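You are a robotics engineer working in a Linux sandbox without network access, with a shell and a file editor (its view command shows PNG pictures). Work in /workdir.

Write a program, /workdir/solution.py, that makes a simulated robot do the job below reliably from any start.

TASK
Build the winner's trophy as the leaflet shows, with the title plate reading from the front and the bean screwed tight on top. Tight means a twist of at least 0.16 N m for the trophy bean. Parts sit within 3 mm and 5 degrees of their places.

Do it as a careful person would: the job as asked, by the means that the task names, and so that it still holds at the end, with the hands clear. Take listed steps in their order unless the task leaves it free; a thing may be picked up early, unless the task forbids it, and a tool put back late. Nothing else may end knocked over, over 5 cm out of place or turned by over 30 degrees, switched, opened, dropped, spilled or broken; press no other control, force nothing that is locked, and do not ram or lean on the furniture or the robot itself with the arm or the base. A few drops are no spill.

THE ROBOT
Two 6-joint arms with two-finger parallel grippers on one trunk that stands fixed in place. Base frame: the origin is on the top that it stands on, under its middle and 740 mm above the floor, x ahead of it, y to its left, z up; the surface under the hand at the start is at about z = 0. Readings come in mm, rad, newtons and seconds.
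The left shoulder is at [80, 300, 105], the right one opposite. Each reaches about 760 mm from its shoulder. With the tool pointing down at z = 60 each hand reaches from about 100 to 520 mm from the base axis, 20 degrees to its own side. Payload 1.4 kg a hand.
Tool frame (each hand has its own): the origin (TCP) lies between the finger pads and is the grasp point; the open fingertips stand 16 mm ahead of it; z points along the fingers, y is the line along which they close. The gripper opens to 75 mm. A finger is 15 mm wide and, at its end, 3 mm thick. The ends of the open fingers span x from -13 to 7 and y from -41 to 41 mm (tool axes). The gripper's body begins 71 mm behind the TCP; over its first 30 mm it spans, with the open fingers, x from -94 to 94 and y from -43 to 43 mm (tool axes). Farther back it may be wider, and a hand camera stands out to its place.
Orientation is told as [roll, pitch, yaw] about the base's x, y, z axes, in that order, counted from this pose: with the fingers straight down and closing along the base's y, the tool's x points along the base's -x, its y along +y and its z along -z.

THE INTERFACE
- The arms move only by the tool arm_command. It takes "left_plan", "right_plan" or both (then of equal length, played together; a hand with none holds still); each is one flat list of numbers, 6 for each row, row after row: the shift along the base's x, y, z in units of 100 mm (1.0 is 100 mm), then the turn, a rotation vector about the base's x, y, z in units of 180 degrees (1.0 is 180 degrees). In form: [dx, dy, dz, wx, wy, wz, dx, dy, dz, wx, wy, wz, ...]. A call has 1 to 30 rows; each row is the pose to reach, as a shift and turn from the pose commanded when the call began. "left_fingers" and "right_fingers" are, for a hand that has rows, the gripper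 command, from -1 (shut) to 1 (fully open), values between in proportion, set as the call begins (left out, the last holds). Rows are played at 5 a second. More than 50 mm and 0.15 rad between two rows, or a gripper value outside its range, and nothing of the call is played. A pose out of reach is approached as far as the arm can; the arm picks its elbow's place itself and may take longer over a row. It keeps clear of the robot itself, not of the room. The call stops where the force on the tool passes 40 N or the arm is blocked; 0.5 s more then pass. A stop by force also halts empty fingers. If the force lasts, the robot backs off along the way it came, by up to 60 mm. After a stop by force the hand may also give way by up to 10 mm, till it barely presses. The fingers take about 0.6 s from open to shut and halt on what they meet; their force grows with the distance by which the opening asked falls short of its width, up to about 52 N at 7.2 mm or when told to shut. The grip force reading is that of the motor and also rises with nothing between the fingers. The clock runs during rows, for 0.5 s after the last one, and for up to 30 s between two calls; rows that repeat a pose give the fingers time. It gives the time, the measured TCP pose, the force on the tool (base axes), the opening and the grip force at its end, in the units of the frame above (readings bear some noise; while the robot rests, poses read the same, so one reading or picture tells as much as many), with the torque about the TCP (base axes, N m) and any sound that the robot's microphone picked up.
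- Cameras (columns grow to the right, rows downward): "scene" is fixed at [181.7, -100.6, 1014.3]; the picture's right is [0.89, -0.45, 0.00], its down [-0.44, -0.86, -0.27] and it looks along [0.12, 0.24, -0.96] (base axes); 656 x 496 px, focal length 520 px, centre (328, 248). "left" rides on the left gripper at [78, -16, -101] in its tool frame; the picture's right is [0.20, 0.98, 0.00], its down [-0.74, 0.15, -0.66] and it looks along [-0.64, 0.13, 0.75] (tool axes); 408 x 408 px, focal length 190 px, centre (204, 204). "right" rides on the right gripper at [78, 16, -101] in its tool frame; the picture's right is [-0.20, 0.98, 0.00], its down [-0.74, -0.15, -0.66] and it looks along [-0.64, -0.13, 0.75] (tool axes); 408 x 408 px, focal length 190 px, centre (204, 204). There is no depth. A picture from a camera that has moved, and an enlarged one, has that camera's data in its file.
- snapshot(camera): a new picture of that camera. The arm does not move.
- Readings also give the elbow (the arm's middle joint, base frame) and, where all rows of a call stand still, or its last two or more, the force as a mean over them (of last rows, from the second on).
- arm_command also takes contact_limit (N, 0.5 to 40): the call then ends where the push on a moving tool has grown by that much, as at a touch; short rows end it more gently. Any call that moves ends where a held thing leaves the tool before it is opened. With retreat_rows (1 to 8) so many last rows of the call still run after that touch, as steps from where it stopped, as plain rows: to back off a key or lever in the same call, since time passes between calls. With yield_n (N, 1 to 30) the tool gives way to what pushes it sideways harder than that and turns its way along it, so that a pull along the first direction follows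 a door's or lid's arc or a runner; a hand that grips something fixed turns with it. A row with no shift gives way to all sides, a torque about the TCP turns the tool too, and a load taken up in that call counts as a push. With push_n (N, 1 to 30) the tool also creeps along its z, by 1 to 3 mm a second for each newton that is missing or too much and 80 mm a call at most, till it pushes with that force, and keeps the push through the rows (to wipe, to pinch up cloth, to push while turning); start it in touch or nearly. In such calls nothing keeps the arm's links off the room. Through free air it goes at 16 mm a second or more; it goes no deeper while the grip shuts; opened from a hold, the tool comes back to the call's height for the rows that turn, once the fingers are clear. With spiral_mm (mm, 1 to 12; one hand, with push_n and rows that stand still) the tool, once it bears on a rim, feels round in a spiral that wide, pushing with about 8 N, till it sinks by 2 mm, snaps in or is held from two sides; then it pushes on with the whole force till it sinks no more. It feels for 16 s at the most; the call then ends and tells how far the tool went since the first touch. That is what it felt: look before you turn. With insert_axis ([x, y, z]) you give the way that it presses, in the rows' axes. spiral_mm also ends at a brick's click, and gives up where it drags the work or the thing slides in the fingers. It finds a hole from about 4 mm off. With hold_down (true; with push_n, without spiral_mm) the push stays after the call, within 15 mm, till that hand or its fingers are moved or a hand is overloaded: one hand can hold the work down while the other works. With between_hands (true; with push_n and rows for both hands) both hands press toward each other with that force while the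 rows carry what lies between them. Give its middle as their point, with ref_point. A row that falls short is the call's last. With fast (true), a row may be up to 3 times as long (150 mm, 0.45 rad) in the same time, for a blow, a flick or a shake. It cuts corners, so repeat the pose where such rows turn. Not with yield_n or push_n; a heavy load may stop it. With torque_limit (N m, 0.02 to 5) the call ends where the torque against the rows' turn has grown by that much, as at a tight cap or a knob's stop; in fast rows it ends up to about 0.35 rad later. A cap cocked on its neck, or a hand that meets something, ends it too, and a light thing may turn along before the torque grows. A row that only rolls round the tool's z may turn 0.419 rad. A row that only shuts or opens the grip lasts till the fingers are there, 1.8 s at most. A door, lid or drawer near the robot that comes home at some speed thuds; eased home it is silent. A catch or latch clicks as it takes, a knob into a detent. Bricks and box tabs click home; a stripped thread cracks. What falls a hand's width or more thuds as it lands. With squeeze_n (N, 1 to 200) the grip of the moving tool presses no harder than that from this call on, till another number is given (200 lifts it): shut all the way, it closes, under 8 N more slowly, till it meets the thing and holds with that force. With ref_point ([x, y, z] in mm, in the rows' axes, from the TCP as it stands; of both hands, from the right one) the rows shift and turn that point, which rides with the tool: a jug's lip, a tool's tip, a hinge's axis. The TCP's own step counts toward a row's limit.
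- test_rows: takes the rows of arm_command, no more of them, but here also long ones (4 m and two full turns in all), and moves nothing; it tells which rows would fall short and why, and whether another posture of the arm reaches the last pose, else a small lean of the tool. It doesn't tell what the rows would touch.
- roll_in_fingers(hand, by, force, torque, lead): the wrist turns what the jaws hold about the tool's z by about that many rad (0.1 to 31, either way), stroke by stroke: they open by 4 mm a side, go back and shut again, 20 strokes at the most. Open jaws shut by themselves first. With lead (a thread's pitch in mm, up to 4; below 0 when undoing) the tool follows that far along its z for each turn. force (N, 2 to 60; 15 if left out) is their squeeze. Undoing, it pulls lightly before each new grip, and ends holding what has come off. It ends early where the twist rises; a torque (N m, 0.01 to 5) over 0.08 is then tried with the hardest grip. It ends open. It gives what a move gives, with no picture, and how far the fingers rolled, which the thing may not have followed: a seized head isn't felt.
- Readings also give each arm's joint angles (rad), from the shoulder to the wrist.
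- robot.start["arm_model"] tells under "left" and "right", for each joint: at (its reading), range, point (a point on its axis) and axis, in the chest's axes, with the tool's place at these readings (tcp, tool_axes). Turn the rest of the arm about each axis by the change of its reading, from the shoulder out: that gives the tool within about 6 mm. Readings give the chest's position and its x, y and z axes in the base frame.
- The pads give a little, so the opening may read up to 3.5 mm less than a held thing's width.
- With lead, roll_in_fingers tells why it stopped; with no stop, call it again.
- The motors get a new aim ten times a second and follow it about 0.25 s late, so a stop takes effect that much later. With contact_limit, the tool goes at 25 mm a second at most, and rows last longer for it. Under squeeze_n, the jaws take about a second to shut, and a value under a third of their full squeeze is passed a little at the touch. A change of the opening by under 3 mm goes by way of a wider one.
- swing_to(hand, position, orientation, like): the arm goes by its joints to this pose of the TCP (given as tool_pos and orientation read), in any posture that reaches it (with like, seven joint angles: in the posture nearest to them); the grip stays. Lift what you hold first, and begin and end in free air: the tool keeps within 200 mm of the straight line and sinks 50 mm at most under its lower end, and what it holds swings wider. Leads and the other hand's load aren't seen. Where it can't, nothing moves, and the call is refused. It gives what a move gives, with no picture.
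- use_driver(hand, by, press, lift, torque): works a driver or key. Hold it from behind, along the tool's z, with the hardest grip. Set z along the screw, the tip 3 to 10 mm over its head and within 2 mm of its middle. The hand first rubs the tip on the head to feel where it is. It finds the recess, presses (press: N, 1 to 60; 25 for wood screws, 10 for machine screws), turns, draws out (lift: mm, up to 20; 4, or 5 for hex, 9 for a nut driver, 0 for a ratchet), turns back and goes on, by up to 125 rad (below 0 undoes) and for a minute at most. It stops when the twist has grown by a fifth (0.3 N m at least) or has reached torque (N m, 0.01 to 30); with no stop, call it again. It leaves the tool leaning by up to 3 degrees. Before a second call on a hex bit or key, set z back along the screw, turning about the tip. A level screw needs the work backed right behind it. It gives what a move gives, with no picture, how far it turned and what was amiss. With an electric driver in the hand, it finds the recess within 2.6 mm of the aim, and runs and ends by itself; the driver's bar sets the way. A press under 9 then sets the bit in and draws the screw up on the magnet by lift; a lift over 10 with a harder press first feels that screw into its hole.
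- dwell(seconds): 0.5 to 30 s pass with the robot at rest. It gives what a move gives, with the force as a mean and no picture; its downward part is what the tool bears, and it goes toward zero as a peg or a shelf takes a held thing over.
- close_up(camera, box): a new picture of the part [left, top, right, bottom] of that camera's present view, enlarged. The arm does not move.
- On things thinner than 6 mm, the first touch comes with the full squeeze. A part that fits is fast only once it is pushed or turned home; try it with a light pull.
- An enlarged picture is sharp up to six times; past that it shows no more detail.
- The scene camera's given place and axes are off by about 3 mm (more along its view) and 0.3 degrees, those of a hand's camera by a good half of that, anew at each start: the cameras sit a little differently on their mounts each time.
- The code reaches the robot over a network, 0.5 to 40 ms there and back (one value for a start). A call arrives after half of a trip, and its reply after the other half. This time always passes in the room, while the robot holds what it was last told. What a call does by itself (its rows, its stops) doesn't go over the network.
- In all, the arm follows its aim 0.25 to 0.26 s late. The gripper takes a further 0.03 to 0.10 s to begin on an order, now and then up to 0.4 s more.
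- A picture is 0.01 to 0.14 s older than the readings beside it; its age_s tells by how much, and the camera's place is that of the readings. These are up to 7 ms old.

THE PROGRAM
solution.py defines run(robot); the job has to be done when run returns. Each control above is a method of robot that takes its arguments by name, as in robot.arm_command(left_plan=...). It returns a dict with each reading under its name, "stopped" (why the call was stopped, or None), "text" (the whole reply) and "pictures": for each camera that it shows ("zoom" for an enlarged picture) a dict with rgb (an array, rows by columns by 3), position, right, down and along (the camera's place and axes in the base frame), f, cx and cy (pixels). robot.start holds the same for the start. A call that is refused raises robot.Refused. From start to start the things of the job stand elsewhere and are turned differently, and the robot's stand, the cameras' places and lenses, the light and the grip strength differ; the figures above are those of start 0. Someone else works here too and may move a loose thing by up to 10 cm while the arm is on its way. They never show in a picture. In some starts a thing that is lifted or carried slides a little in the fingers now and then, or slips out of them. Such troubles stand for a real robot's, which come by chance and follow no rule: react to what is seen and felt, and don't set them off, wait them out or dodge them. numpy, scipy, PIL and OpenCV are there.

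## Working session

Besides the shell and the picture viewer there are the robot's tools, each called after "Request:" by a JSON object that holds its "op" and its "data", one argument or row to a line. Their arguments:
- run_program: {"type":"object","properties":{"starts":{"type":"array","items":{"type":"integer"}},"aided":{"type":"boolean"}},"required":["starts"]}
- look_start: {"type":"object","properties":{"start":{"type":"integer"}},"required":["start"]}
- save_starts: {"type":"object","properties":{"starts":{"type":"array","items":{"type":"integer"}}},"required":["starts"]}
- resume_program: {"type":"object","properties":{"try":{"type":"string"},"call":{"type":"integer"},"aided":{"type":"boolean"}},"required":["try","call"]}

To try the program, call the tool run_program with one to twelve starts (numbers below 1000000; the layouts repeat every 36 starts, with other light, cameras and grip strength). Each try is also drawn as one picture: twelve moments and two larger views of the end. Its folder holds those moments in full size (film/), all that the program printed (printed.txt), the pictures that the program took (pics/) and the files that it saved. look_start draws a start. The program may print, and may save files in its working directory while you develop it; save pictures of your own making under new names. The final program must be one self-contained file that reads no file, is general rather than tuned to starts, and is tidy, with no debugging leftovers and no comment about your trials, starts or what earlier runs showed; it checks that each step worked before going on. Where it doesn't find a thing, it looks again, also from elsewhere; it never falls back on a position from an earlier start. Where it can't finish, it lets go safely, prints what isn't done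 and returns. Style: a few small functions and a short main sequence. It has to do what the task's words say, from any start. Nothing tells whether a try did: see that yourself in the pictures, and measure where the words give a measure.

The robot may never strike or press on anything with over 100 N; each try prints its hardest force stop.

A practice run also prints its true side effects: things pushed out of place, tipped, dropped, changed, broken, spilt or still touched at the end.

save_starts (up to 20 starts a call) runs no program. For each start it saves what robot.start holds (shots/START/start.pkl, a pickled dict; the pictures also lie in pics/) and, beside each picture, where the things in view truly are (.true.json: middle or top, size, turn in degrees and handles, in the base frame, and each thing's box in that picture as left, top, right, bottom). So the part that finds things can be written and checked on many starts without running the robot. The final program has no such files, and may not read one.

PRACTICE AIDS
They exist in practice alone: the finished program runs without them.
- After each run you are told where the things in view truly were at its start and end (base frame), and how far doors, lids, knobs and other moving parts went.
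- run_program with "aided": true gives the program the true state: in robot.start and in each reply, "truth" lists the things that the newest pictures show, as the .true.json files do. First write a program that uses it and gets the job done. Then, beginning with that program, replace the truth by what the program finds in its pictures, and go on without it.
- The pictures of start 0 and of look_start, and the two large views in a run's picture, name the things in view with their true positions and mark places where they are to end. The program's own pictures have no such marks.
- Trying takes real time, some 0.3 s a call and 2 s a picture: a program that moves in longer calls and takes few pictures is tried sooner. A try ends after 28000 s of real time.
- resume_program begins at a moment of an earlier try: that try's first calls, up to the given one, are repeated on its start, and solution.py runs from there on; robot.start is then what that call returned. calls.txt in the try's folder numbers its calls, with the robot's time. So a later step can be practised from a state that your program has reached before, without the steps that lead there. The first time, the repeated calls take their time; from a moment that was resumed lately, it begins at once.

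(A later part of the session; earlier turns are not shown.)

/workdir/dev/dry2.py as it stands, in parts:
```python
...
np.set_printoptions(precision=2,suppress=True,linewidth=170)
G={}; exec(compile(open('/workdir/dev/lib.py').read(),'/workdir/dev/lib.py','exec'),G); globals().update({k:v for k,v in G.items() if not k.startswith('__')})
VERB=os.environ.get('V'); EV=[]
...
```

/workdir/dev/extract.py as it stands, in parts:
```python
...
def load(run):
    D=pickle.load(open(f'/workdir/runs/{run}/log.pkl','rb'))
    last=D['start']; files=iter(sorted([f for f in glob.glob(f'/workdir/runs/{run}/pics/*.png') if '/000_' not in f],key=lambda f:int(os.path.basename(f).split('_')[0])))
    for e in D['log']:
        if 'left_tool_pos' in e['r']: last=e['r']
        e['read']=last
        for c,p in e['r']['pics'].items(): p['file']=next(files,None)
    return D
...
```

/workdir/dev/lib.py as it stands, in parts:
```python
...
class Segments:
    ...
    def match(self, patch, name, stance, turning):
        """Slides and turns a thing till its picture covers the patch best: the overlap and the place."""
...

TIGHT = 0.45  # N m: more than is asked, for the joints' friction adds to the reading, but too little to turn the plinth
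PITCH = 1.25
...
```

Request:
{"op": "run_program", "data": {
  "starts": [229,230,231,232,233,234,235,236,237,238,239,240],
  "aided": true
}}

```text
start 229: the program ran to its end; ended at 819 s after 491 calls; force stops 0; side effects: none; picture: runs/049_start229/film.png
truly, at the start (base frame, mm): title plate middle [366.0, 266.0, 26.0], turned -104.0 degrees; trophy foot middle [66.0, -104.0, 9.0], turned -178.0 degrees; trophy column middle [207.0, 427.0, 17.0], turned 52.0 degrees; trophy collar middle [458.0, 203.0, 6.0], turned -99.0 degrees; trophy stem middle [113.0, 151.0, 10.0], turned 39.0 degrees; trophy saucer middle [212.0, -294.0, 10.0], turned 157.0 degrees; trophy cup middle [499.0, 383.0, 19.0], turned -38.0 degrees; trophy lid middle [437.0, -61.0, 9.0], turned -79.0 degrees; trophy bean middle [301.0, -334.0, 29.0], turned -114.0 degrees; plate rest middle [366.0, 266.0, 9.0], turned -104.0 degrees; trophy plinth middle [290.0, 50.0, 105.0], turned -90.0 degrees; leaflet middle [677.0, 120.0, 133.0], turned -91.0 degrees
truly, at the end (base frame, mm): title plate middle [237.0, 60.0, 60.0], turned -95.0 degrees; trophy foot middle [299.0, 54.0, 51.0], turned -33.0 degrees; trophy saucer middle [298.0, 55.0, 136.0], turned 128.0 degrees; trophy cup middle [297.0, 44.0, 165.0], turned -95.0 degrees; trophy lid middle [299.0, 54.0, 192.0], turned -60.0 degrees; trophy bean middle [298.0, 54.0, 230.0], turned -157.0 degrees; plate rest middle [365.0, 266.0, 9.0], turned -104.0 degrees
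Trouble with the cup: the cup is not where it was
Trouble with the bean: the bean is not where it was
The trophy is built and the bean is tight.

start 230: the program ran to its end; ended at 484 s after 344 calls; force stops 0; side effects: none; picture: runs/049_start230/film.png
truly, at the start (base frame, mm): title plate middle [400.0, 223.0, 26.0], turned -107.0 degrees; trophy foot middle [356.0, -234.0, 9.0], turned -57.0 degrees; trophy column middle [393.0, -84.0, 17.0], turned 42.0 degrees; trophy collar middle [415.0, 121.0, 6.0], turned -31.0 degrees; trophy stem middle [305.0, 192.0, 10.0], turned 91.0 degrees; trophy saucer middle [157.0, -87.0, 10.0], turned 154.0 degrees; trophy cup middle [207.0, 181.0, 19.0], turned -4.0 degrees; trophy lid middle [138.0, -384.0, 9.0], turned 173.0 degrees; trophy bean middle [256.0, -132.0, 29.0], turned -24.0 degrees; plate rest middle [400.0, 223.0, 9.0], turned -107.0 degrees; trophy plinth middle [290.0, 50.0, 105.0], turned -90.0 degrees; leaflet middle [647.0, 107.0, 133.0], turned -94.0 degrees
truly, at the end (base frame, mm): title plate middle [240.0, 49.0, 60.0], turned -90.0 degrees; trophy foot middle [303.0, 50.0, 51.0], turned 7.0 degrees; trophy column middle [303.0, 50.0, 77.0], turned 85.0 degrees; trophy collar middle [302.0, 49.0, 100.0], turned -1.0 degrees; trophy stem middle [303.0, 49.0, 116.0], turned 98.0 degrees; trophy saucer middle [303.0, 50.0, 136.0], turned 173.0 degrees; trophy cup middle [161.0, 252.0, 19.0], turned -2.0 degrees; trophy lid middle [138.0, -384.0, 9.0], turned 173.0 degrees; trophy bean middle [256.0, -132.0, 29.0], turned -24.0 degrees; plate rest middle [397.0, 224.0, 9.0], turned -107.0 degrees
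Trouble with the foot: the right arm was stopped: stopped in row 3 (right hand): the held thing left the tool; the commanded pose is now the measured one
Trouble with the foot: the right arm was stopped: stopped in row 3 (right hand): the held thing left the tool; the commanded pose is now the measured one
Trouble with the cup: the cup is not where it was
Trouble with the cup: no hand can take the cup
Trouble with the cup: no hand can take the cup
Trouble with the cup: no hand can take the cup
Trouble with the cup: no hand can take the cup
Trouble with the cup: no hand can take the cup
Trouble with the cup: no hand can take the cup
Not done: cup, lid, bean (the cup was tried too often)

start 231: the program ran to its end; ended at 839 s after 532 calls; force stops 0; side effects: none; picture: runs/049_start231/film.png
truly, at the start (base frame, mm): title plate middle [449.0, 146.0, 26.0], turned -74.0 degrees; trophy foot middle [294.0, -214.0, 9.0], turned -171.0 degrees; trophy column middle [425.0, -50.0, 17.0], turned -15.0 degrees; trophy collar middle [467.0, -160.0, 6.0], turned -61.0 degrees; trophy stem middle [135.0, 60.0, 10.0], turned -121.0 degrees; trophy saucer middle [238.0, -473.0, 10.0], turned 102.0 degrees; trophy cup middle [302.0, 204.0, 19.0], turned -6.0 degrees; trophy lid middle [219.0, -329.0, 9.0], turned -53.0 degrees; trophy bean middle [380.0, -224.0, 29.0], turned -169.0 degrees; plate rest middle [449.0, 146.0, 9.0], turned -74.0 degrees; trophy plinth middle [290.0, -50.0, 105.0], turned -90.0 degrees; leaflet middle [662.0, 11.0, 133.0], turned -86.0 degrees
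truly, at the end (base frame, mm): title plate middle [240.0, -50.0, 60.0], turned -90.0 degrees; trophy foot middle [303.0, -50.0, 51.0], turned -105.0 degrees; trophy column middle [302.0, -49.0, 77.0], turned -92.0 degrees; trophy collar middle [302.0, -50.0, 100.0], turned -30.0 degrees; trophy stem middle [303.0, -50.0, 116.0], turned -128.0 degrees; trophy saucer middle [302.0, -49.0, 136.0], turned -153.0 degrees; trophy cup middle [302.0, -61.0, 165.0], turned -91.0 degrees; trophy lid middle [303.0, -50.0, 192.0], turned -71.0 degrees; trophy bean middle [302.0, -50.0, 230.0], turned -146.0 degrees
The trophy is built and the bean is tight.

start 232: the program ran to its end; ended at 837 s after 521 calls; force stops 0; side effects: none; picture: runs/049_start232/film.png
truly, at the start (base frame, mm): title plate middle [346.0, 247.0, 26.0], turned -87.0 degrees; trophy foot middle [455.0, -78.0, 9.0], turned 117.0 degrees; trophy column middle [493.0, 128.0, 17.0], turned 18.0 degrees; trophy collar middle [202.0, -60.0, 6.0], turned 9.0 degrees; trophy stem middle [502.0, 428.0, 10.0], turned -102.0 degrees; trophy saucer middle [49.0, -143.0, 10.0], turned -68.0 degrees; trophy cup middle [153.0, 47.0, 19.0], turned -172.0 degrees; trophy lid middle [345.0, -228.0, 9.0], turned 165.0 degrees; trophy bean middle [372.0, -373.0, 29.0], turned 68.0 degrees; plate rest middle [346.0, 247.0, 9.0], turned -87.0 degrees; trophy plinth middle [290.0, 50.0, 105.0], turned -90.0 degrees; leaflet middle [650.0, 100.0, 133.0], turned -84.0 degrees
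truly, at the end (base frame, mm): title plate middle [240.0, 50.0, 60.0], turned -91.0 degrees; trophy foot middle [302.0, 49.0, 51.0], turned -172.0 degrees; trophy stem middle [303.0, 50.0, 116.0], turned -154.0 degrees; trophy saucer middle [302.0, 49.0, 136.0], turned 7.0 degrees; trophy cup middle [303.0, 40.0, 165.0], turned -91.0 degrees; trophy lid middle [302.0, 50.0, 192.0], turned -155.0 degrees; trophy bean middle [302.0, 50.0, 230.0], turned 31.0 degrees; plate rest middle [346.0, 247.0, 9.0], turned -87.0 degrees
Trouble with the column: the column is not where it was
The trophy is built and the bean is tight.

start 233: the program ran to its end; ended at 868 s after 544 calls; force stops 0; side effects: none; picture: runs/049_start233/film.png
truly, at the start (base frame, mm): title plate middle [322.0, 212.0, 26.0], turned -61.0 degrees; trophy foot middle [422.0, -221.0, 9.0], turned 166.0 degrees; trophy column middle [202.0, 393.0, 17.0], turned -104.0 degrees; trophy collar middle [196.0, -120.0, 6.0], turned -76.0 degrees; trophy stem middle [471.0, 186.0, 10.0], turned 14.0 degrees; trophy saucer middle [293.0, -239.0, 10.0], turned -46.0 degrees; trophy cup middle [439.0, 39.0, 19.0], turned -94.0 degrees; trophy lid middle [144.0, -232.0, 9.0], turned 80.0 degrees; trophy bean middle [446.0, -397.0, 29.0], turned 16.0 degrees; plate rest middle [322.0, 212.0, 9.0], turned -61.0 degrees; leaflet middle [612.0, 91.0, 133.0], turned -93.0 degrees; trophy plinth middle [240.0, 0.0, 105.0], turned -90.0 degrees
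truly, at the end (base frame, mm): title plate middle [190.0, 0.0, 60.0], turned -90.0 degrees; trophy foot middle [252.0, 0.0, 51.0], turned -99.0 degrees; trophy collar middle [253.0, 0.0, 100.0], turned -146.0 degrees; trophy stem middle [253.0, -1.0, 116.0], turned -22.0 degrees; trophy saucer middle [252.0, 1.0, 136.0], turned 28.0 degrees; trophy cup middle [252.0, -11.0, 165.0], turned -91.0 degrees; trophy lid middle [251.0, 0.0, 192.0], turned 148.0 degrees; trophy bean middle [252.0, 0.0, 230.0], turned 41.0 degrees
Trouble with the collar: the right arm was stopped: stopped in row 3 (right hand): the held thing left the tool; the commanded pose is now the measured one
The trophy is built and the bean is tight.

start 234: the program ran to its end; ended at 1259 s after 741 calls; force stops 0; side effects: none; picture: runs/049_start234/film.png
truly, at the start (base frame, mm): title plate middle [361.0, 156.0, 26.0], turned -97.0 degrees; trophy foot middle [223.0, -456.0, 9.0], turned -156.0 degrees; trophy column middle [262.0, 224.0, 17.0], turned 116.0 degrees; trophy collar middle [433.0, 27.0, 6.0], turned 65.0 degrees; trophy stem middle [321.0, 375.0, 10.0], turned 106.0 degrees; trophy saucer middle [123.0, -149.0, 10.0], turned -36.0 degrees; trophy cup middle [496.0, 251.0, 19.0], turned -7.0 degrees; trophy lid middle [319.0, -180.0, 9.0], turned 157.0 degrees; trophy bean middle [163.0, -527.0, 29.0], turned 121.0 degrees; plate rest middle [361.0, 156.0, 9.0], turned -97.0 degrees; leaflet middle [633.0, -160.0, 133.0], turned -96.0 degrees; trophy plinth middle [290.0, -50.0, 105.0], turned -90.0 degrees
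truly, at the end (base frame, mm): title plate middle [240.0, -46.0, 60.0], turned -93.0 degrees; trophy foot middle [302.0, -48.0, 51.0], turned 9.0 degrees; trophy column middle [302.0, -49.0, 77.0], turned 77.0 degrees; trophy collar middle [302.0, -48.0, 100.0], turned 25.0 degrees; trophy saucer middle [303.0, -49.0, 136.0], turned -154.0 degrees; trophy cup middle [302.0, -58.0, 165.0], turned -91.0 degrees; trophy lid middle [302.0, -48.0, 192.0], turned 176.0 degrees; trophy bean middle [302.0, -49.0, 230.0], turned 149.0 degrees
The trophy is built and the bean is tight.

start 235: the program ran to its end; ended at 967 s after 603 calls; force stops 0; side effects: none; picture: runs/049_start235/film.png
truly, at the start (base frame, mm): title plate middle [350.0, 213.0, 26.0], turned -66.0 degrees; trophy foot middle [201.0, -209.0, 9.0], turned 7.0 degrees; trophy column middle [406.0, 124.0, 17.0], turned -90.0 degrees; trophy collar middle [414.0, -159.0, 6.0], turned 60.0 degrees; trophy stem middle [239.0, 127.0, 10.0], turned 127.0 degrees; trophy saucer middle [403.0, 19.0, 10.0], turned 8.0 degrees; trophy cup middle [206.0, 232.0, 19.0], turned 148.0 degrees; trophy lid middle [357.0, -360.0, 9.0], turned 175.0 degrees; trophy bean middle [316.0, -212.0, 29.0], turned -118.0 degrees; plate rest middle [350.0, 213.0, 9.0], turned -66.0 degrees; leaflet middle [603.0, 46.0, 133.0], turned -93.0 degrees; trophy plinth middle [240.0, 0.0, 105.0], turned -90.0 degrees
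truly, at the end (base frame, mm): title plate middle [190.0, 0.0, 60.0], turned -90.0 degrees; trophy foot middle [252.0, 0.0, 51.0], turned -3.0 degrees; trophy collar middle [252.0, 1.0, 100.0], turned 108.0 degrees; trophy stem middle [251.0, 0.0, 116.0], turned -165.0 degrees; trophy saucer middle [252.0, 0.0, 136.0], turned -19.0 degrees; trophy cup middle [251.0, -10.0, 165.0], turned -91.0 degrees; trophy lid middle [253.0, 0.0, 192.0], turned -118.0 degrees; trophy bean middle [252.0, 0.0, 230.0], turned -140.0 degrees
Trouble with the saucer: the saucer is not where it was
The trophy is built and the bean is tight.

start 236: the program ran to its end; ended at 1853 s after 1164 calls; force stops 0; side effects: none; picture: runs/049_start236/film.png
truly, at the start (base frame, mm): title plate middle [280.0, -18.0, 26.0], turned -82.0 degrees; trophy foot middle [281.0, -419.0, 9.0], turned -125.0 degrees; trophy column middle [356.0, 9.0, 17.0], turned 91.0 degrees; trophy collar middle [427.0, -568.0, 6.0], turned 105.0 degrees; trophy stem middle [120.0, 108.0, 10.0], turned -55.0 degrees; trophy saucer middle [475.0, -41.0, 10.0], turned 71.0 degrees; trophy cup middle [359.0, 148.0, 19.0], turned 168.0 degrees; trophy lid middle [448.0, -285.0, 9.0], turned -70.0 degrees; trophy bean middle [268.0, -254.0, 29.0], turned 35.0 degrees; trophy plinth middle [290.0, -150.0, 105.0], turned -90.0 degrees; leaflet middle [660.0, -162.0, 133.0], turned -91.0 degrees; plate rest middle [280.0, -18.0, 9.0], turned -82.0 degrees
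truly, at the end (base frame, mm): title plate middle [223.0, -154.0, 60.0], turned -103.0 degrees; trophy foot middle [284.0, -168.0, 51.0], turned -111.0 degrees; trophy column middle [284.0, -168.0, 77.0], turned 75.0 degrees; trophy collar middle [284.0, -169.0, 100.0], turned 153.0 degrees; trophy stem middle [284.0, -168.0, 116.0], turned -127.0 degrees; trophy saucer middle [284.0, -168.0, 136.0], turned 26.0 degrees; trophy cup middle [282.0, -178.0, 165.0], turned -100.0 degrees; trophy lid middle [284.0, -168.0, 192.0], turned -64.0 degrees; trophy bean middle [284.0, -169.0, 230.0], turned -38.0 degrees
Trouble with the bean: the right arm was stopped: stopped in row 2 (right hand): the held thing left the tool; the commanded pose is now the measured one
While drawing back: the right arm cannot reach along its way
While drawing back: the right arm cannot reach along its way
The trophy is built and the bean is tight.

start 237: the program ran to its end; ended at 839 s after 534 calls; force stops 0; side effects: none; picture: runs/049_start237/film.png
truly, at the start (base frame, mm): title plate middle [295.0, 147.0, 26.0], turned -105.0 degrees; trophy foot middle [280.0, -497.0, 9.0], turned -167.0 degrees; trophy column middle [415.0, -92.0, 17.0], turned 145.0 degrees; trophy collar middle [322.0, -411.0, 6.0], turned 13.0 degrees; trophy stem middle [312.0, 299.0, 10.0], turned 156.0 degrees; trophy saucer middle [478.0, 18.0, 10.0], turned 61.0 degrees; trophy cup middle [126.0, 113.0, 19.0], turned -92.0 degrees; trophy lid middle [135.0, -146.0, 9.0], turned 57.0 degrees; trophy bean middle [408.0, -314.0, 29.0], turned 157.0 degrees; plate rest middle [295.0, 147.0, 9.0], turned -105.0 degrees; trophy plinth middle [290.0, -50.0, 105.0], turned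 -90.0 degrees; leaflet middle [656.0, -79.0, 133.0], turned -88.0 degrees
truly, at the end (base frame, mm): title plate middle [241.0, -51.0, 60.0], turned -90.0 degrees; trophy foot middle [303.0, -50.0, 51.0], turned -36.0 degrees; trophy column middle [303.0, -49.0, 77.0], turned 73.0 degrees; trophy collar middle [303.0, -50.0, 100.0], turned 108.0 degrees; trophy stem middle [303.0, -50.0, 116.0], turned 69.0 degrees; trophy saucer middle [303.0, -51.0, 136.0], turned 38.0 degrees; trophy cup middle [303.0, -61.0, 165.0], turned -90.0 degrees; trophy lid middle [303.0, -49.0, 192.0], turned -38.0 degrees; trophy bean middle [302.0, -50.0, 230.0], turned -142.0 degrees
Trouble with the collar: the collar is not where it was
The trophy is built and the bean is tight.

start 238: the program ran to its end; ended at 919 s after 577 calls; force stops 0; side effects: none; picture: runs/049_start238/film.png
truly, at the start (base frame, mm): title plate middle [405.0, 350.0, 26.0], turned -76.0 degrees; trophy foot middle [174.0, -331.0, 9.0], turned 55.0 degrees; trophy column middle [405.0, 229.0, 17.0], turned 43.0 degrees; trophy collar middle [510.0, 177.0, 6.0], turned -82.0 degrees; trophy stem middle [511.0, 397.0, 10.0], turned 0.0 degrees; trophy saucer middle [458.0, -106.0, 10.0], turned -17.0 degrees; trophy cup middle [271.0, 297.0, 19.0], turned 10.0 degrees; trophy lid middle [59.0, -170.0, 9.0], turned 149.0 degrees; trophy bean middle [399.0, -289.0, 29.0], turned 75.0 degrees; plate rest middle [405.0, 350.0, 9.0], turned -76.0 degrees; trophy plinth middle [290.0, 150.0, 105.0], turned -90.0 degrees; leaflet middle [662.0, 96.0, 133.0], turned -91.0 degrees
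truly, at the end (base frame, mm): title plate middle [240.0, 150.0, 60.0], turned -90.0 degrees; trophy foot middle [303.0, 149.0, 51.0], turned -104.0 degrees; trophy column middle [303.0, 149.0, 77.0], turned 92.0 degrees; trophy stem middle [303.0, 150.0, 116.0], turned -31.0 degrees; trophy saucer middle [302.0, 149.0, 136.0], turned -7.0 degrees; trophy cup middle [302.0, 139.0, 165.0], turned -91.0 degrees; trophy lid middle [303.0, 149.0, 192.0], turned -138.0 degrees; trophy bean middle [302.0, 150.0, 230.0], turned 134.0 degrees; plate rest middle [404.0, 350.0, 9.0], turned -77.0 degrees
The trophy is built and the bean is tight.

start 239: the program ran to its end; ended at 849 s after 524 calls; force stops 0; side effects: none; picture: runs/049_start239/film.png
truly, at the start (base frame, mm): title plate middle [336.0, 277.0, 26.0], turned -69.0 degrees; trophy foot middle [372.0, -321.0, 9.0], turned -15.0 degrees; trophy column middle [340.0, 171.0, 17.0], turned 146.0 degrees; trophy collar middle [279.0, -317.0, 6.0], turned 131.0 degrees; trophy stem middle [491.0, 425.0, 10.0], turned -172.0 degrees; trophy saucer middle [438.0, -72.0, 10.0], turned -54.0 degrees; trophy cup middle [120.0, 99.0, 19.0], turned -149.0 degrees; trophy lid middle [132.0, -34.0, 9.0], turned 175.0 degrees; trophy bean middle [295.0, -131.0, 29.0], turned 16.0 degrees; plate rest middle [336.0, 277.0, 9.0], turned -69.0 degrees; trophy plinth middle [290.0, 50.0, 105.0], turned -90.0 degrees; leaflet middle [643.0, 153.0, 133.0], turned -83.0 degrees
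truly, at the end (base frame, mm): title plate middle [239.0, 54.0, 60.0], turned -92.0 degrees; trophy foot middle [301.0, 51.0, 51.0], turned 132.0 degrees; trophy column middle [300.0, 51.0, 77.0], turned 180.0 degrees; trophy collar middle [300.0, 52.0, 100.0], turned 145.0 degrees; trophy saucer middle [300.0, 52.0, 136.0], turned -63.0 degrees; trophy cup middle [301.0, 42.0, 165.0], turned -92.0 degrees; trophy lid middle [301.0, 52.0, 192.0], turned 157.0 degrees; trophy bean middle [301.0, 52.0, 230.0], turned 9.0 degrees; plate rest middle [336.0, 276.0, 9.0], turned -68.0 degrees
The trophy is built and the bean is tight.

start 240: the program ran to its end; ended at 889 s after 561 calls; force stops 0; side effects: none; picture: runs/049_start240/film.png
truly, at the start (base frame, mm): title plate middle [322.0, 157.0, 26.0], turned -74.0 degrees; trophy foot middle [439.0, -240.0, 9.0], turned -92.0 degrees; trophy column middle [243.0, 222.0, 17.0], turned -10.0 degrees; trophy collar middle [448.0, 88.0, 6.0], turned -136.0 degrees; trophy stem middle [171.0, 192.0, 10.0], turned -86.0 degrees; trophy saucer middle [127.0, -39.0, 10.0], turned 168.0 degrees; trophy cup middle [137.0, 74.0, 19.0], turned -153.0 degrees; trophy lid middle [224.0, -148.0, 9.0], turned 3.0 degrees; trophy bean middle [274.0, -223.0, 29.0], turned 114.0 degrees; plate rest middle [322.0, 157.0, 9.0], turned -74.0 degrees; trophy plinth middle [290.0, 0.0, 105.0], turned -90.0 degrees; leaflet middle [637.0, -62.0, 133.0], turned -84.0 degrees
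truly, at the end (base frame, mm): title plate middle [239.0, 0.0, 60.0], turned -91.0 degrees; trophy foot middle [301.0, 0.0, 51.0], turned -21.0 degrees; trophy collar middle [302.0, -1.0, 100.0], turned -156.0 degrees; trophy stem middle [302.0, -1.0, 116.0], turned -15.0 degrees; trophy saucer middle [302.0, 0.0, 136.0], turned 142.0 degrees; trophy cup middle [301.0, -11.0, 165.0], turned -91.0 degrees; trophy lid middle [302.0, 0.0, 192.0], turned 46.0 degrees; trophy bean middle [302.0, -1.0, 230.0], turned -169.0 degrees
Trouble with the lid: the lid is not where it was
The trophy is built and the bean is tight.
```

```bash
cd /workdir; for s in $(seq 229 240); do d=runs/049_start$s; echo "$s $(grep -h -o 'wall [0-9]*' $d/notes.txt | tail -1) $(stat -c %y $d/log.pkl | cut -c12-19) $(grep -h -E 'heard' $d/notes.txt | tail -1)"; grep -h -E "FINAL|PROBE" $d/notes.txt | cut -c1-210; done; for s in 234 236; do echo $s; grep -h -E "stroke True|undo|turn cup|TROUBLE|felt" runs/049_start$s/notes.txt | sed -E 's/([0-9]\.[0-9]{2})[0-9]+/\1/g; s/ t0>/>/g' | awk '{ if ($2=="felt") print $1,"felt n=" NF-2, $(NF-2),$(NF-1),$NF; else print }' | cut -c1-140; done; for d in runs/046_*; do stat -c %y $d/printed.txt | cut -c12-19; done | tr '\n' ' '; for d in runs/047_*; do echo -n "$(grep -h -o 'wall [0-9]*' $d/notes.txt | tail -1) $(stat -c %y $d/printed.txt | cut -c12-19); "; done
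```

```text
229 wall 1866 17:51:52 
[465] FINAL <plinth 288 53 105 y-92 t0> <plate 239 55 60 y-92 t0> <cup 299 42 165 y-93 t0> <lid 301 52 192 y-58 t0> <bean 300 52 230 y-151 t0>
[482] PROBE 0.29/0/0 0.44/-2/-1 0.49/-4/-1 0.43/-6/-3
230 wall 995 17:37:52 
231 wall 2175 17:56:44 
[470] FINAL <plinth 290 -50 105 y-90 t0> <plate 240 -50 60 y-90 t0> <cup 302 -61 165 y-91 t0> <lid 302 -50 192 y-71 t0> <bean 302 -50 230 y-146 t0>
[523] PROBE 0.03/0/0 0.17/0/0 0.18/0/0 0.20/0/0 0.06/0/0 0.04/0/0 -0.11/0/0 -0.32/0/0 -0.19/0/0 -0.09/0/0 0.03/1/0 0.14/1/0 0.30/0/0 0.27/0/0 0.33/0/0 0.32/0/0 0.27/0/0 0.27/0/0 0.26/0/0 0.23/0/0 0.02/0/0 0.04/
232 wall 1969 17:54:02 
[459] FINAL <plinth 290 50 105 y-90 t0> <plate 240 50 60 y-91 t0> <cup 303 40 165 y-91 t0> <lid 302 50 192 y-155 t0> <bean 302 50 230 y32 t0>
[512] PROBE -0.01/0/0 0.29/0/0 0.27/-1/0 0.28/-1/0 0.27/-1/0 0.31/-1/0 0.26/-2/0 0.27/-2/0 -0.02/-2/0 -0.19/-1/0 -0.19/-1/0 -0.15/-1/0 -0.12/-1/0 -0.04/-1/0 0.04/-1/0 0.17/-1/0 0.21/-1/0 0.34/-1/0 0.26/-1/0 0.0
233 wall 2124 17:55:54 
[483] FINAL <plinth 240 0 105 y-90 t0> <plate 190 0 60 y-90 t0> <cup 252 -11 165 y-91 t0> <lid 251 0 192 y148 t0> <bean 252 0 230 y41 t0>
[536] PROBE 0.04/0/0 0.24/0/0 0.28/-1/0 0.28/-1/0 0.28/-1/0 0.23/-1/0 0.21/-1/0 0.07/-1/0 -0.10/-1/0 -0.24/-1/0 -0.14/0/0 -0.12/0/0 -0.07/0/0 0.14/0/0 0.17/0/0 0.23/0/0 0.27/0/0 0.27/0/0 0.32/0/0 0.30/-1/0 0.10
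234 wall 3133 18:13:01 
[684] FINAL <plinth 290 -50 105 y-90 t0> <plate 241 -50 60 y-90 t0> <cup 303 -60 165 y-88 t0> <lid 303 -50 192 y179 t0> <bean 302 -50 230 y-177 t0>
[734] PROBE 0.09/0/0 0.32/-1/0 0.38/-3/0 0.49/-5/0 0.43/-6/0 0.39/-9/0 0.45/-11/0 0.42/-13/0 0.41/-13/0 0.45/-13/0 0.53/-13/0 0.54/-15/0 0.52/-18/0 0.56/-20/0 0.63/-22/0 0.69/-23/-1 0.66/-25/-1 0.68/-27/-1 0.80
235 wall 2313 17:59:18 
[543] FINAL <plinth 240 0 105 y-90 t0> <plate 190 0 60 y-90 t0> <cup 251 -10 165 y-91 t0> <lid 253 0 192 y-118 t0> <bean 252 0 230 y-140 t0>
[595] PROBE 0.06/0/0 0.25/-1/0 0.29/-1/0 0.26/-1/0 0.24/-1/0 0.22/-1/0 0.12/-1/0 0.01/-1/0 -0.35/-1/0 -0.27/0/0 -0.11/0/0 -0.03/0/0 0.04/0/0 0.20/0/0 0.26/0/0 0.28/0/0 0.38/0/0 0.37/-1/0 0.32/-1/0 0.16/-1/0 0.1
236 wall 4659 18:38:22 
[1141] FINAL <plinth 277 -163 105 y-99 t0> <plate 227 -154 60 y-99 t0> <cup 288 -173 165 y-96 t0> <lid 289 -164 192 y-60 t0> <bean 288 -164 230 y-33 t0>
[1156] PROBE 0.24/0/0 0.37/-2/-1 0.42/-4/-4
237 wall 2024 17:54:49 
[475] FINAL <plinth 290 -50 105 y-90 t0> <plate 241 -50 60 y-90 t0> <cup 303 -61 165 y-90 t0> <lid 303 -49 192 y-38 t0> <bean 302 -50 230 y-142 t0>
[527] PROBE -0.08/0/0 0.28/0/0 0.23/0/0 0.21/0/0 0.06/0/0 0.09/0/0 0.01/0/0 -0.21/0/0 -0.12/1/0 0.01/1/0 0.08/1/0 0.21/1/0 0.27/1/0 0.32/1/0 0.32/0/0 0.32/0/0 0.32/0/0 0.26/0/0 0.26/0/0 0.19/0/0 0.15/0/0 0.04/0
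238 wall 2148 17:56:57 
[516] FINAL <plinth 290 150 105 y-90 t0> <plate 240 150 60 y-90 t0> <cup 302 139 165 y-91 t0> <lid 303 149 192 y-138 t0> <bean 302 150 230 y135 t0>
[569] PROBE -0.05/0/0 0.10/0/0 0.18/0/0 0.15/0/0 -0.12/0/0 -0.17/0/0 -0.29/1/0 -0.22/1/0 -0.06/1/0 0.05/1/0 0.17/1/0 0.26/1/0 0.27/1/0 0.30/0/0 0.33/-1/0 0.23/-1/0 0.16/-1/0 0.00/-1/0 0.01/-1/0 0.06/-1/0 0.13/-
239 wall 2092 17:55:20 
[493] FINAL <plinth 290 50 105 y-90 t0> <plate 240 51 60 y-90 t0> <cup 303 40 165 y-90 t0> <lid 303 50 192 y159 t0> <bean 302 50 230 y15 t0>
[516] PROBE 0.16/0/0 0.30/0/0 0.32/0/0 0.38/-1/0 0.47/-2/0 0.48/-4/-1 0.45/-6/-2
240 wall 2162 17:57:11 
[502] FINAL <plinth 290 0 105 y-90 t0> <plate 240 0 60 y-90 t0> <cup 302 -11 165 y-90 t0> <lid 303 0 192 y47 t0> <bean 302 0 230 y-159 t0>
[554] PROBE -0.09/0/0 0.18/0/0 0.21/0/0 0.34/-1/0 0.43/-1/0 0.46/-2/0 0.46/-4/0 0.45/-6/0 0.53/-8/0 0.54/-10/0 0.57/-11/-1 0.54/-11/-1 0.45/-11/-1 0.41/-11/-1 0.33/-12/-1 0.19/-12/-1 0.21/-12/-1 -0.03/-12/-1 -0
234
[482] felt n=56 0.25 0.24 0.16
[482] stroke True False turned 109 0.16 <bean 302 -50 229 y17> <cup 296 -59 164 y-125> <plinth 290 -50 105 y-90>
[489] felt n=3 0.2 0.58 0.83
[489] stroke True True turned 3 0.83 <bean 302 -50 229 y16> <cup 296 -59 164 y-125> <plinth 290 -50 105 y-90>
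[505] undo -0.09 <bean 302 -50 229 y127> <cup 297 -59 165 y-118> <plinth 290 -50 105 y-90>
[510] undo -0.03 <bean 302 -50 230 y-123> <cup 297 -60 165 y-116> <plinth 290 -50 105 y-90>
[515] undo -0.1 <bean 302 -50 230 y-9> <cup 297 -60 165 y-116> <plinth 290 -50 105 y-90>
[520] turn cup left 27.00 36.00 -87.16 63.00
[576] felt n=16 0.32 0.38 0.61
[576] stroke True True turned 29 0.61 <bean 302 -50 230 y178> <cup 307 -59 165 y-55> <plinth 290 -50 105 y-90>
[601] undo -0.07 <bean 302 -50 230 y-67> <cup 307 -59 165 y-54> <plinth 290 -50 105 y-90>
[606] undo -0.04 <bean 302 -50 230 y46> <cup 307 -59 165 y-54> <plinth 290 -50 105 y-90>
[611] undo -0.12 <bean 302 -50 231 y160> <cup 307 -59 165 y-54> <plinth 290 -50 105 y-90>
[625] turn cup left -36.00 2.00 -40.31 -34.00
[677] felt n=13 0.36 0.3 0.62
[677] stroke True True turned 24 0.62 <bean 302 -50 230 y-177> <cup 303 -60 165 y-88> <plinth 290 -50 105 y-90>
236
[420] turn cup right 111.00 1.00 -24.58 111.00
[626] TROUBLE bean the right arm was stopped: stopped in row 2 (right hand): the held thing left the tool; the commanded pose is now the mea
[657] felt n=7 0.4 0.49 0.44
[657] stroke True True turned 13 0.44 <bean 299 -154 230 y-29> <cup 297 -165 165 y-94> <plinth 287 -153 105 y-94>
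[673] undo -0.06 <bean 296 -156 230 y76> <cup 296 -167 165 y-91> <plinth 284 -156 105 y-91>
[678] undo -0.04 <bean 297 -156 230 y-175> <cup 296 -166 165 y-91> <plinth 285 -156 106 y-91>
[683] undo -0.06 <bean 296 -156 231 y-72> <cup 296 -166 165 y-91> <plinth 284 -156 105 y-91>
[689] turn cup left 3.00 4.00 -68.84 7.00
[750] felt n=23 0.36 0.51 0.41
[750] stroke True True turned 44 0.41 <bean 296 -156 230 y-20> <cup 296 -166 165 y-85> <plinth 284 -156 105 y-91>
[766] undo -0.09 <bean 296 -156 230 y83> <cup 296 -166 165 y-85> <plinth 284 -156 105 y-91>
[771] undo -0.03 <bean 296 -156 230 y-167> <cup 296 -166 165 y-85> <plinth 284 -156 105 y-91>
[776] undo -0.05 <bean 296 -156 231 y-73> <cup 296 -166 165 y-85> <plinth 284 -156 105 y-91>
[782] turn cup left -6.00 0.0 -57.49 -6.00
[873] felt n=52 -0.04 0.12 0.07
[873] stroke True False turned 102 0.07 <bean 296 -157 230 y-22> <cup 295 -167 165 y-92> <plinth 284 -156 105 y-92>
[887] felt n=5 0.38 0.43 0.5
[887] stroke True True turned 9 0.5 <bean 291 -161 230 y-31> <cup 290 -171 165 y-97> <plinth 279 -160 106 y-96>
[904] undo -0.04 <bean 291 -162 230 y75> <cup 290 -172 165 y-97> <plinth 279 -161 105 y-96>
[909] undo -0.06 <bean 291 -162 230 y-177> <cup 290 -172 165 y-97> <plinth 279 -161 105 y-96>
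[914] undo 0.03 <bean 291 -162 231 y-73> <cup 290 -172 165 y-97> <plinth 279 -161 105 y-96>
[920] turn cup left 6.00 8.00 -66.93 14.00
[936] turn cup left -10.00 8.00 -61.98 -2.00
[996] felt n=22 0.38 0.3 0.68
[996] stroke True True turned 42 0.68 <bean 291 -162 230 y-20> <cup 291 -172 165 y-86> <plinth 279 -161 105 y-96>
[1013] undo -0.02 <bean 291 -162 230 y82> <cup 291 -172 165 y-86> <plinth 279 -161 105 y-96>
[1018] undo -0.01 <bean 291 -162 230 y-169> <cup 291 -172 165 y-86> <plinth 279 -161 105 y-96>
[1023] undo -0.05 <bean 291 -162 231 y-73> <cup 291 -172 165 y-86> <plinth 279 -161 105 y-96>
[1029] turn cup left -8.00 1.00 -56.70 -7.00
[1120] felt n=52 0.08 0.14 0.18
[1120] stroke True False turned 102 0.18 <bean 291 -162 230 y-24> <cup 291 -171 165 y-93> <plinth 279 -161 105 y-96>
[1134] felt n=5 0.34 0.45 0.49
[1134] stroke True True turned 9 0.49 <bean 288 -164 230 y-33> <cup 288 -173 165 y-96> <plinth 277 -163 105 y-99>
15:30:10 15:28:40 15:27:18 15:27:23 15:27:57 15:29:59 15:25:28 15:28:41 15:30:11 15:29:19 15:25:59 15:27:55 wall 1789 16:01:58; wall 1923 16:04:28; wall 1998 16:05:27; wall 1496 15:57:22; wall 1659 16:00:03; wall 2012 16:05:42; wall 1652 15:59:41; wall 1792 16:02:34; wall 1643 16:00:06; wall 1693 16:00:40; wall 1683 16:00:46; wall 1644 16:00:05; 
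```

```bash
cd /workdir; export OMP_NUM_THREADS=1; cat > dev/rule.py <<'EOF'
import pickle,glob,re,numpy as np
rules={'m45':lambda f:sum(f[-2:])/2>.45,'m40':lambda f:sum(f[-2:])/2>.40,'m38':lambda f:sum(f[-2:])/2>.38,'m35':lambda f:sum(f[-2:])/2>.35}
print('per rule: bean angle since thread took / plinth turn in this stroke')
for d in sorted(glob.glob('runs/049_*')):
    L=pickle.load(open(d+'/log.pkl','rb'))['log']; ang={}; pl={}; p=-90; last=None; y=0
    for e in L:
        T={t['name'].split()[-1]:t for t in e['r'].get('truth') or []}
        p=T.get('plinth',{}).get('yaw',p); b=T.get('bean')
        if b and 225<b['centre'][2]<240 and b['tilt']<12:
            r=b['yaw']-p
            if last is not None: y-=(r-last+180)%360-180
            last=r
        ang[e['n']]=y; pl[e['n']]=p
    for l in open(d+'/notes.txt'):
        m=re.match(r'\[(\d+)\] felt (.*)',l)
        if not m: continue
        n=int(m[1]); f=list(map(float,m[2].split())); n0=n-len(f); out=[]
        for k,rule in rules.items():
            i=next((i for i in range(1,len(f)+1) if rule(f[:i])),None)
            out.append('%s -'%k if i is None else '%s %d/%d'%(k,ang[n0+i],pl[n0+i]-pl[n0]))
        print(d[-3:],'n=%d'%len(f),'from %d'%ang[n0],*out,'|',*f[-6:])
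EOF
python dev/rule.py; grep -h "handle" runs/049_start236/notes.txt | awk -F'[][]' '$2>650' | sed -E 's/ t0>/>/g' | cut -c1-130 | head -14
```

```text
per rule: bean angle since thread took / plinth turn in this stroke
229 n=18 from 1463 m45 1495/-2 m40 1493/-2 m38 1493/-2 m35 1489/-1 | 0.33 0.39 0.36 0.39 0.48 0.46
231 n=37 from 1454 m45 1496/0 m40 1489/0 m38 1486/0 m35 1485/0 | 0.37 0.45 0.44 0.43 0.45 0.46
232 n=11 from 1463 m45 1484/0 m40 1484/0 m38 1484/0 m35 1484/0 | 0.29 0.29 0.26 0.32 0.33 0.61
233 n=41 from 1475 m45 1493/0 m40 1492/0 m38 1492/0 m35 1491/0 | 0.09 0.1 0.27 0.39 0.42 0.49
234 n=56 from 1566 m45 - m40 - m38 - m35 - | 0.27 0.25 0.26 0.25 0.24 0.16
234 n=3 from 1649 m45 1650/0 m40 1650/0 m38 1650/0 m35 1650/0 | 0.2 0.58 0.83
234 n=16 from 1460 m45 1488/0 m40 1488/0 m38 1488/0 m35 1488/0 | 0.28 0.29 0.37 0.32 0.38 0.61
234 n=13 from 1460 m45 1483/0 m40 1483/0 m38 1483/0 m35 1483/0 | 0.22 0.26 0.26 0.36 0.3 0.62
235 n=39 from 1462 m45 1495/0 m40 1493/0 m38 1477/0 m35 1475/0 | 0.13 0.37 0.37 0.41 0.45 0.47
236 n=7 from 1492 m45 1500/-4 m40 1499/-2 m38 1499/-2 m35 1498/-1 | 0.29 0.3 0.42 0.4 0.49 0.44
236 n=23 from 1467 m45 1494/0 m40 1492/0 m38 1492/0 m35 1490/0 | 0.36 0.23 0.35 0.36 0.51 0.41
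236 n=52 from 1459 m45 - m40 1494/-1 m38 1494/0 m35 1489/0 | 0.16 0.04 -0.05 -0.04 0.12 0.07
236 n=5 from 1495 m45 1500/-4 m40 1497/-3 m38 1497/-3 m35 1497/-1 | 0.32 0.43 0.38 0.43 0.5
236 n=22 from 1463 m45 1489/0 m40 1489/0 m38 1484/0 m35 1484/0 | 0.31 0.38 0.4 0.38 0.3 0.68
236 n=52 from 1465 m45 - m40 1493/0 m38 1491/0 m35 1487/0 | 0.05 0.01 0.05 0.08 0.14 0.18
236 n=5 from 1493 m45 1499/-3 m40 1499/-3 m38 1495/-1 m35 1495/-1 | 0.33 0.45 0.34 0.45 0.49
237 n=36 from 1460 m45 1489/0 m40 1487/0 m38 1487/0 m35 1487/0 | 0.2 0.28 0.34 0.35 0.52 0.42
238 n=24 from 1457 m45 1484/0 m40 1484/0 m38 1484/0 m35 1484/0 | 0.27 0.27 0.31 0.3 0.35 0.6
239 n=52 from 1458 m45 1499/0 m40 1490/0 m38 1490/0 m35 1475/0 | 0.38 0.42 0.37 0.43 0.43 0.69
240 n=47 from 1466 m45 1495/0 m40 1492/0 m38 1492/0 m35 1490/0 | 0.23 0.27 0.29 0.33 0.3 0.68
[663] handle left -99 lead 0.6 <cup 297 -165 165 y-94> plinth est -0.2 <plinth 287 -153 105 y-94>
[664] handle right -94 lead 21.6 <cup 297 -165 165 y-94> plinth est 0.4 <plinth 287 -153 105 y-94>
[688] handle left -16 lead 0.5 <cup 296 -166 165 y-91> plinth est 0.3 <plinth 284 -156 105 y-91>
[689] handle right -93 lead 21.3 <cup 296 -166 165 y-91> plinth est 0.3 <plinth 284 -156 105 y-91>
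[702] handle left -2 lead 0.1 <cup 297 -166 165 y-84> plinth est 0.5 <plinth 284 -156 105 y-91>
[703] handle right -84 lead 21.7 <cup 297 -166 165 y-84> plinth est 0.5 <plinth 284 -156 105 y-91>
[756] handle left -16 lead 0.5 <cup 296 -166 165 y-85> plinth est 0.1 <plinth 284 -156 105 y-91>
[757] handle right -84 lead 18.7 <cup 296 -166 165 y-85> plinth est -0.2 <plinth 284 -156 105 y-91>
[781] handle left -15 lead 0.9 <cup 296 -166 165 y-85> plinth est -0.3 <plinth 284 -156 105 y-91>
[782] handle right -84 lead 20.5 <cup 296 -166 165 y-85> plinth est -0.3 <plinth 284 -156 105 y-91>
[793] handle left -14 lead 1.0 <cup 296 -166 165 y-91> plinth est -0.3 <plinth 284 -156 105 y-91>
[795] handle left -12 lead 1.7 <cup 296 -166 165 y-91> plinth est -0.3 <plinth 284 -156 105 y-91>
[797] handle right -89 lead 17.4 <cup 296 -166 165 y-91> plinth est -0.2 <plinth 284 -156 105 y-91>
[893] handle left -16 lead 1.1 <cup 290 -172 165 y-97> plinth est -0.6 <plinth 279 -161 105 y-96>
```

```bash
cd /workdir; export OMP_NUM_THREADS=1; sed -i 's/^TIGHT = 0.45 /TIGHT = 0.36 /' src/k_job.py; cp -r src src_bak8
sed -i "s/^rules=.*/rules={'m36':lambda f:sum(f[-2:])\/2>.36}/" dev/rule.py; python dev/rule.py | cut -d'|' -f1 | awk 'NR>1{printf "%s:%s ",$1,$6} END{print ""}'
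python dev/final.py; cp solution.py tmp/final_v3.py; diff tmp/final_v2.py solution.py | grep '^>' | cut -c1-130; python -m pyflakes solution.py; grep -n -E "note\(|brief\(|TRUTH|truth|open\(|pickle|DEBUG" solution.py; awk 'length>120' solution.py | wc -l; wc -l solution.py
sed "s#/workdir/dev/lib.py#/workdir/solution.py#g" dev/dry2.py > dev/dry3.py; (timeout 150 python dev/dry3.py 2 & timeout 150 python dev/dry3.py 5; wait) 2>&1 | cut -c1-200
```

```text
229:1490/-1 231:1485/0 232:1484/0 233:1492/0 234:- 234:1650/0 234:1488/0 234:1483/0 235:1475/0 236:1499/-2 236:1492/0 236:1491/0 236:1497/-1 236:1484/0 236:1490/0 236:1495/-1 237:1487/0 238:1484/0 239:1475/0 240:1490/0 
BIG fit 51
BIG route 40
word open 5
1964 lines
> FINAL_YAW = dict(plate=0.0, cup=-pi / 2)
> TIGHT = 0.36  # N m: more than is asked, for the joints' friction adds to the reading, but too little to turn the plinth
> BEAN_TILT = radians(45)
> def turn_cup(rig, lead=radians(1)):
>     """Turns the cup till its handle points to the right, but for a lead. Tells how far it has then yet to turn."""
>         if abs(angle + lead) < radians(2):
>             return angle
>         hand, tilt, heading, turn = best_stroke(world, angle + lead)
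> def reach_for_bean(rig):
>     """Brings the hand with the widest swing to the bean. Gives that hand, and its least and greatest heading."""
>     world = rig.world
>     hand = max(SIDE, key=lambda hand: np.ptp(swing_range(world, hand, "bean", BEAN_TILT)))
>     low, high = swing_range(world, hand, "bean", BEAN_TILT)
>     if high - low < 0.2:
>         raise Trouble("neither hand has room to turn the bean")
>     reach_for(rig, hand, "bean", (low + high) / 2, BEAN_TILT, np.linspace(low, high, 5))
>     return hand, low, high
> 
> 
> def grip_bean(rig, hand, heading, squeeze=200):
>     swing_round(rig, hand, heading, BEAN_TILT)
>     close_on(rig, hand, "bean", grip_on("bean", heading - turn_in_place(rig.world, "bean"), BEAN_TILT), squeeze)
> 
> 
> def leave_bean(rig, hand, heading):
>     swing_round(rig, hand, heading, BEAN_TILT)
>     draw_back(rig, hand)
> 
> 
> def wrench(rig, hand, stroke):
>     """Turns the held bean on by small steps, till the twist on it lasts. Tells whether it came to that."""
>     world, felt = rig.world, []
>     height, yaw, grip = height_of(world, "bean"), turn_in_place(world, "bean"), grip_of(world, "bean")
>     for turn in np.arange(0.035, stroke, 0.035):
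>         rig.line(hand, over(world, "bean", height, yaw - turn) @ grip, touching=True)
>         felt.append(rig.reply[hand + "_moment"][2])
>         if sum(felt[-2:]) / 2 > TIGHT:
>             return True
>     return False
> 
> 
>     """Runs the bean down with a light grip till it meets resistance, and goes on from there with a hard one."""
>     hand, low, high = reach_for_bean(rig)
>     hard, height = False, height_of(rig.world, "bean")
>     for turns in np.arange(high - low, 14 * pi, high - low) / (2 * pi):
>         grip_bean(rig, hand, high, 200 if hard else 20)
>         stopped = wrench(rig, hand, high - low) if hard else twist(rig, hand, "bean", low - high, torque_limit=0.2)
>             return leave_bean(rig, hand, (low + high) / 2)
>         hard = stopped or turns > 4.5
> def slacken(rig):
>     """Undoes the bean by most of a turn, which frees the parts under it."""
>     hand, low, high = reach_for_bean(rig)
>     for _ in np.arange(0, 1.5 * pi, high - low):
>         grip_bean(rig, hand, low)
>         twist(rig, hand, "bean", high - low, 0.08)
>         open_round(rig, hand, "bean", SEAT["bean"] + PITCH / 2)
>     leave_bean(rig, hand, (low + high) / 2)
> 
> 
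>     """Tightens the bean. If that drags the cup out of line, it is done anew with the cup set back by as much."""
>     world, before, after = rig.world, 0.0, 0.0
>     for attempt in range(5):
>         if attempt:
>             slacken(rig)
>             before = turn_cup(rig, after - before)
>         world.loosen("plinth", spread((1.5, 1.5, 0), (0, 0, 1.5)))
>         after = turn_needed(rig)
>         if abs(after) < radians(3.5):
>     raise Trouble("tightening drags the cup out of line")
0
1964 solution.py
5 sim 629s calls 312 pics 107 cpu 58s cupturn23 cupturn-23
2 sim 626s calls 324 pics 113 cpu 58s cupturn145 cupturn19 cupturn21 cupturn-22
python3.13: No module named pyflakes
```

View /workdir/runs/049_start234/film.png

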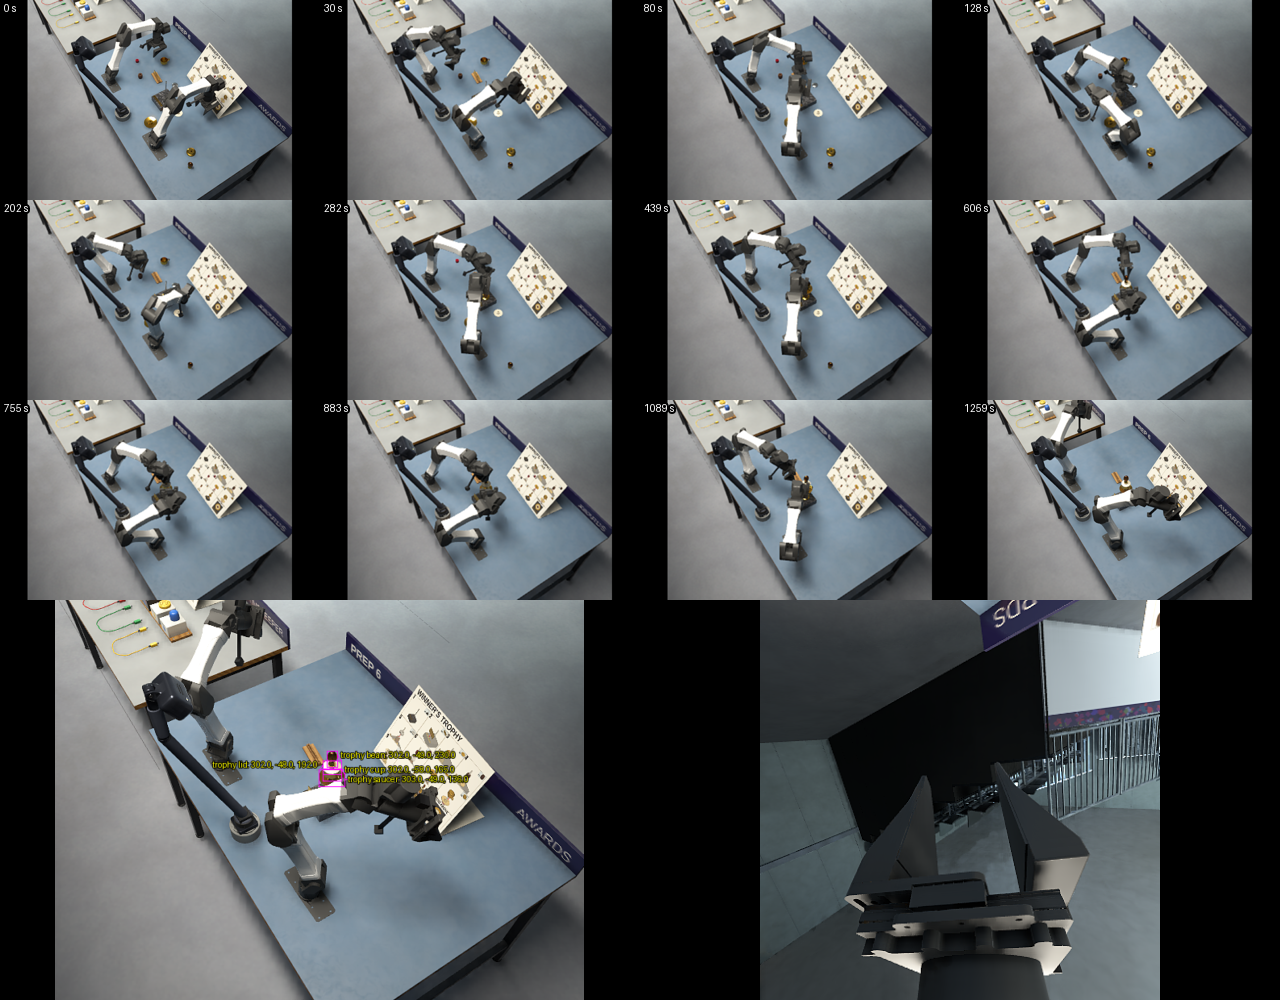

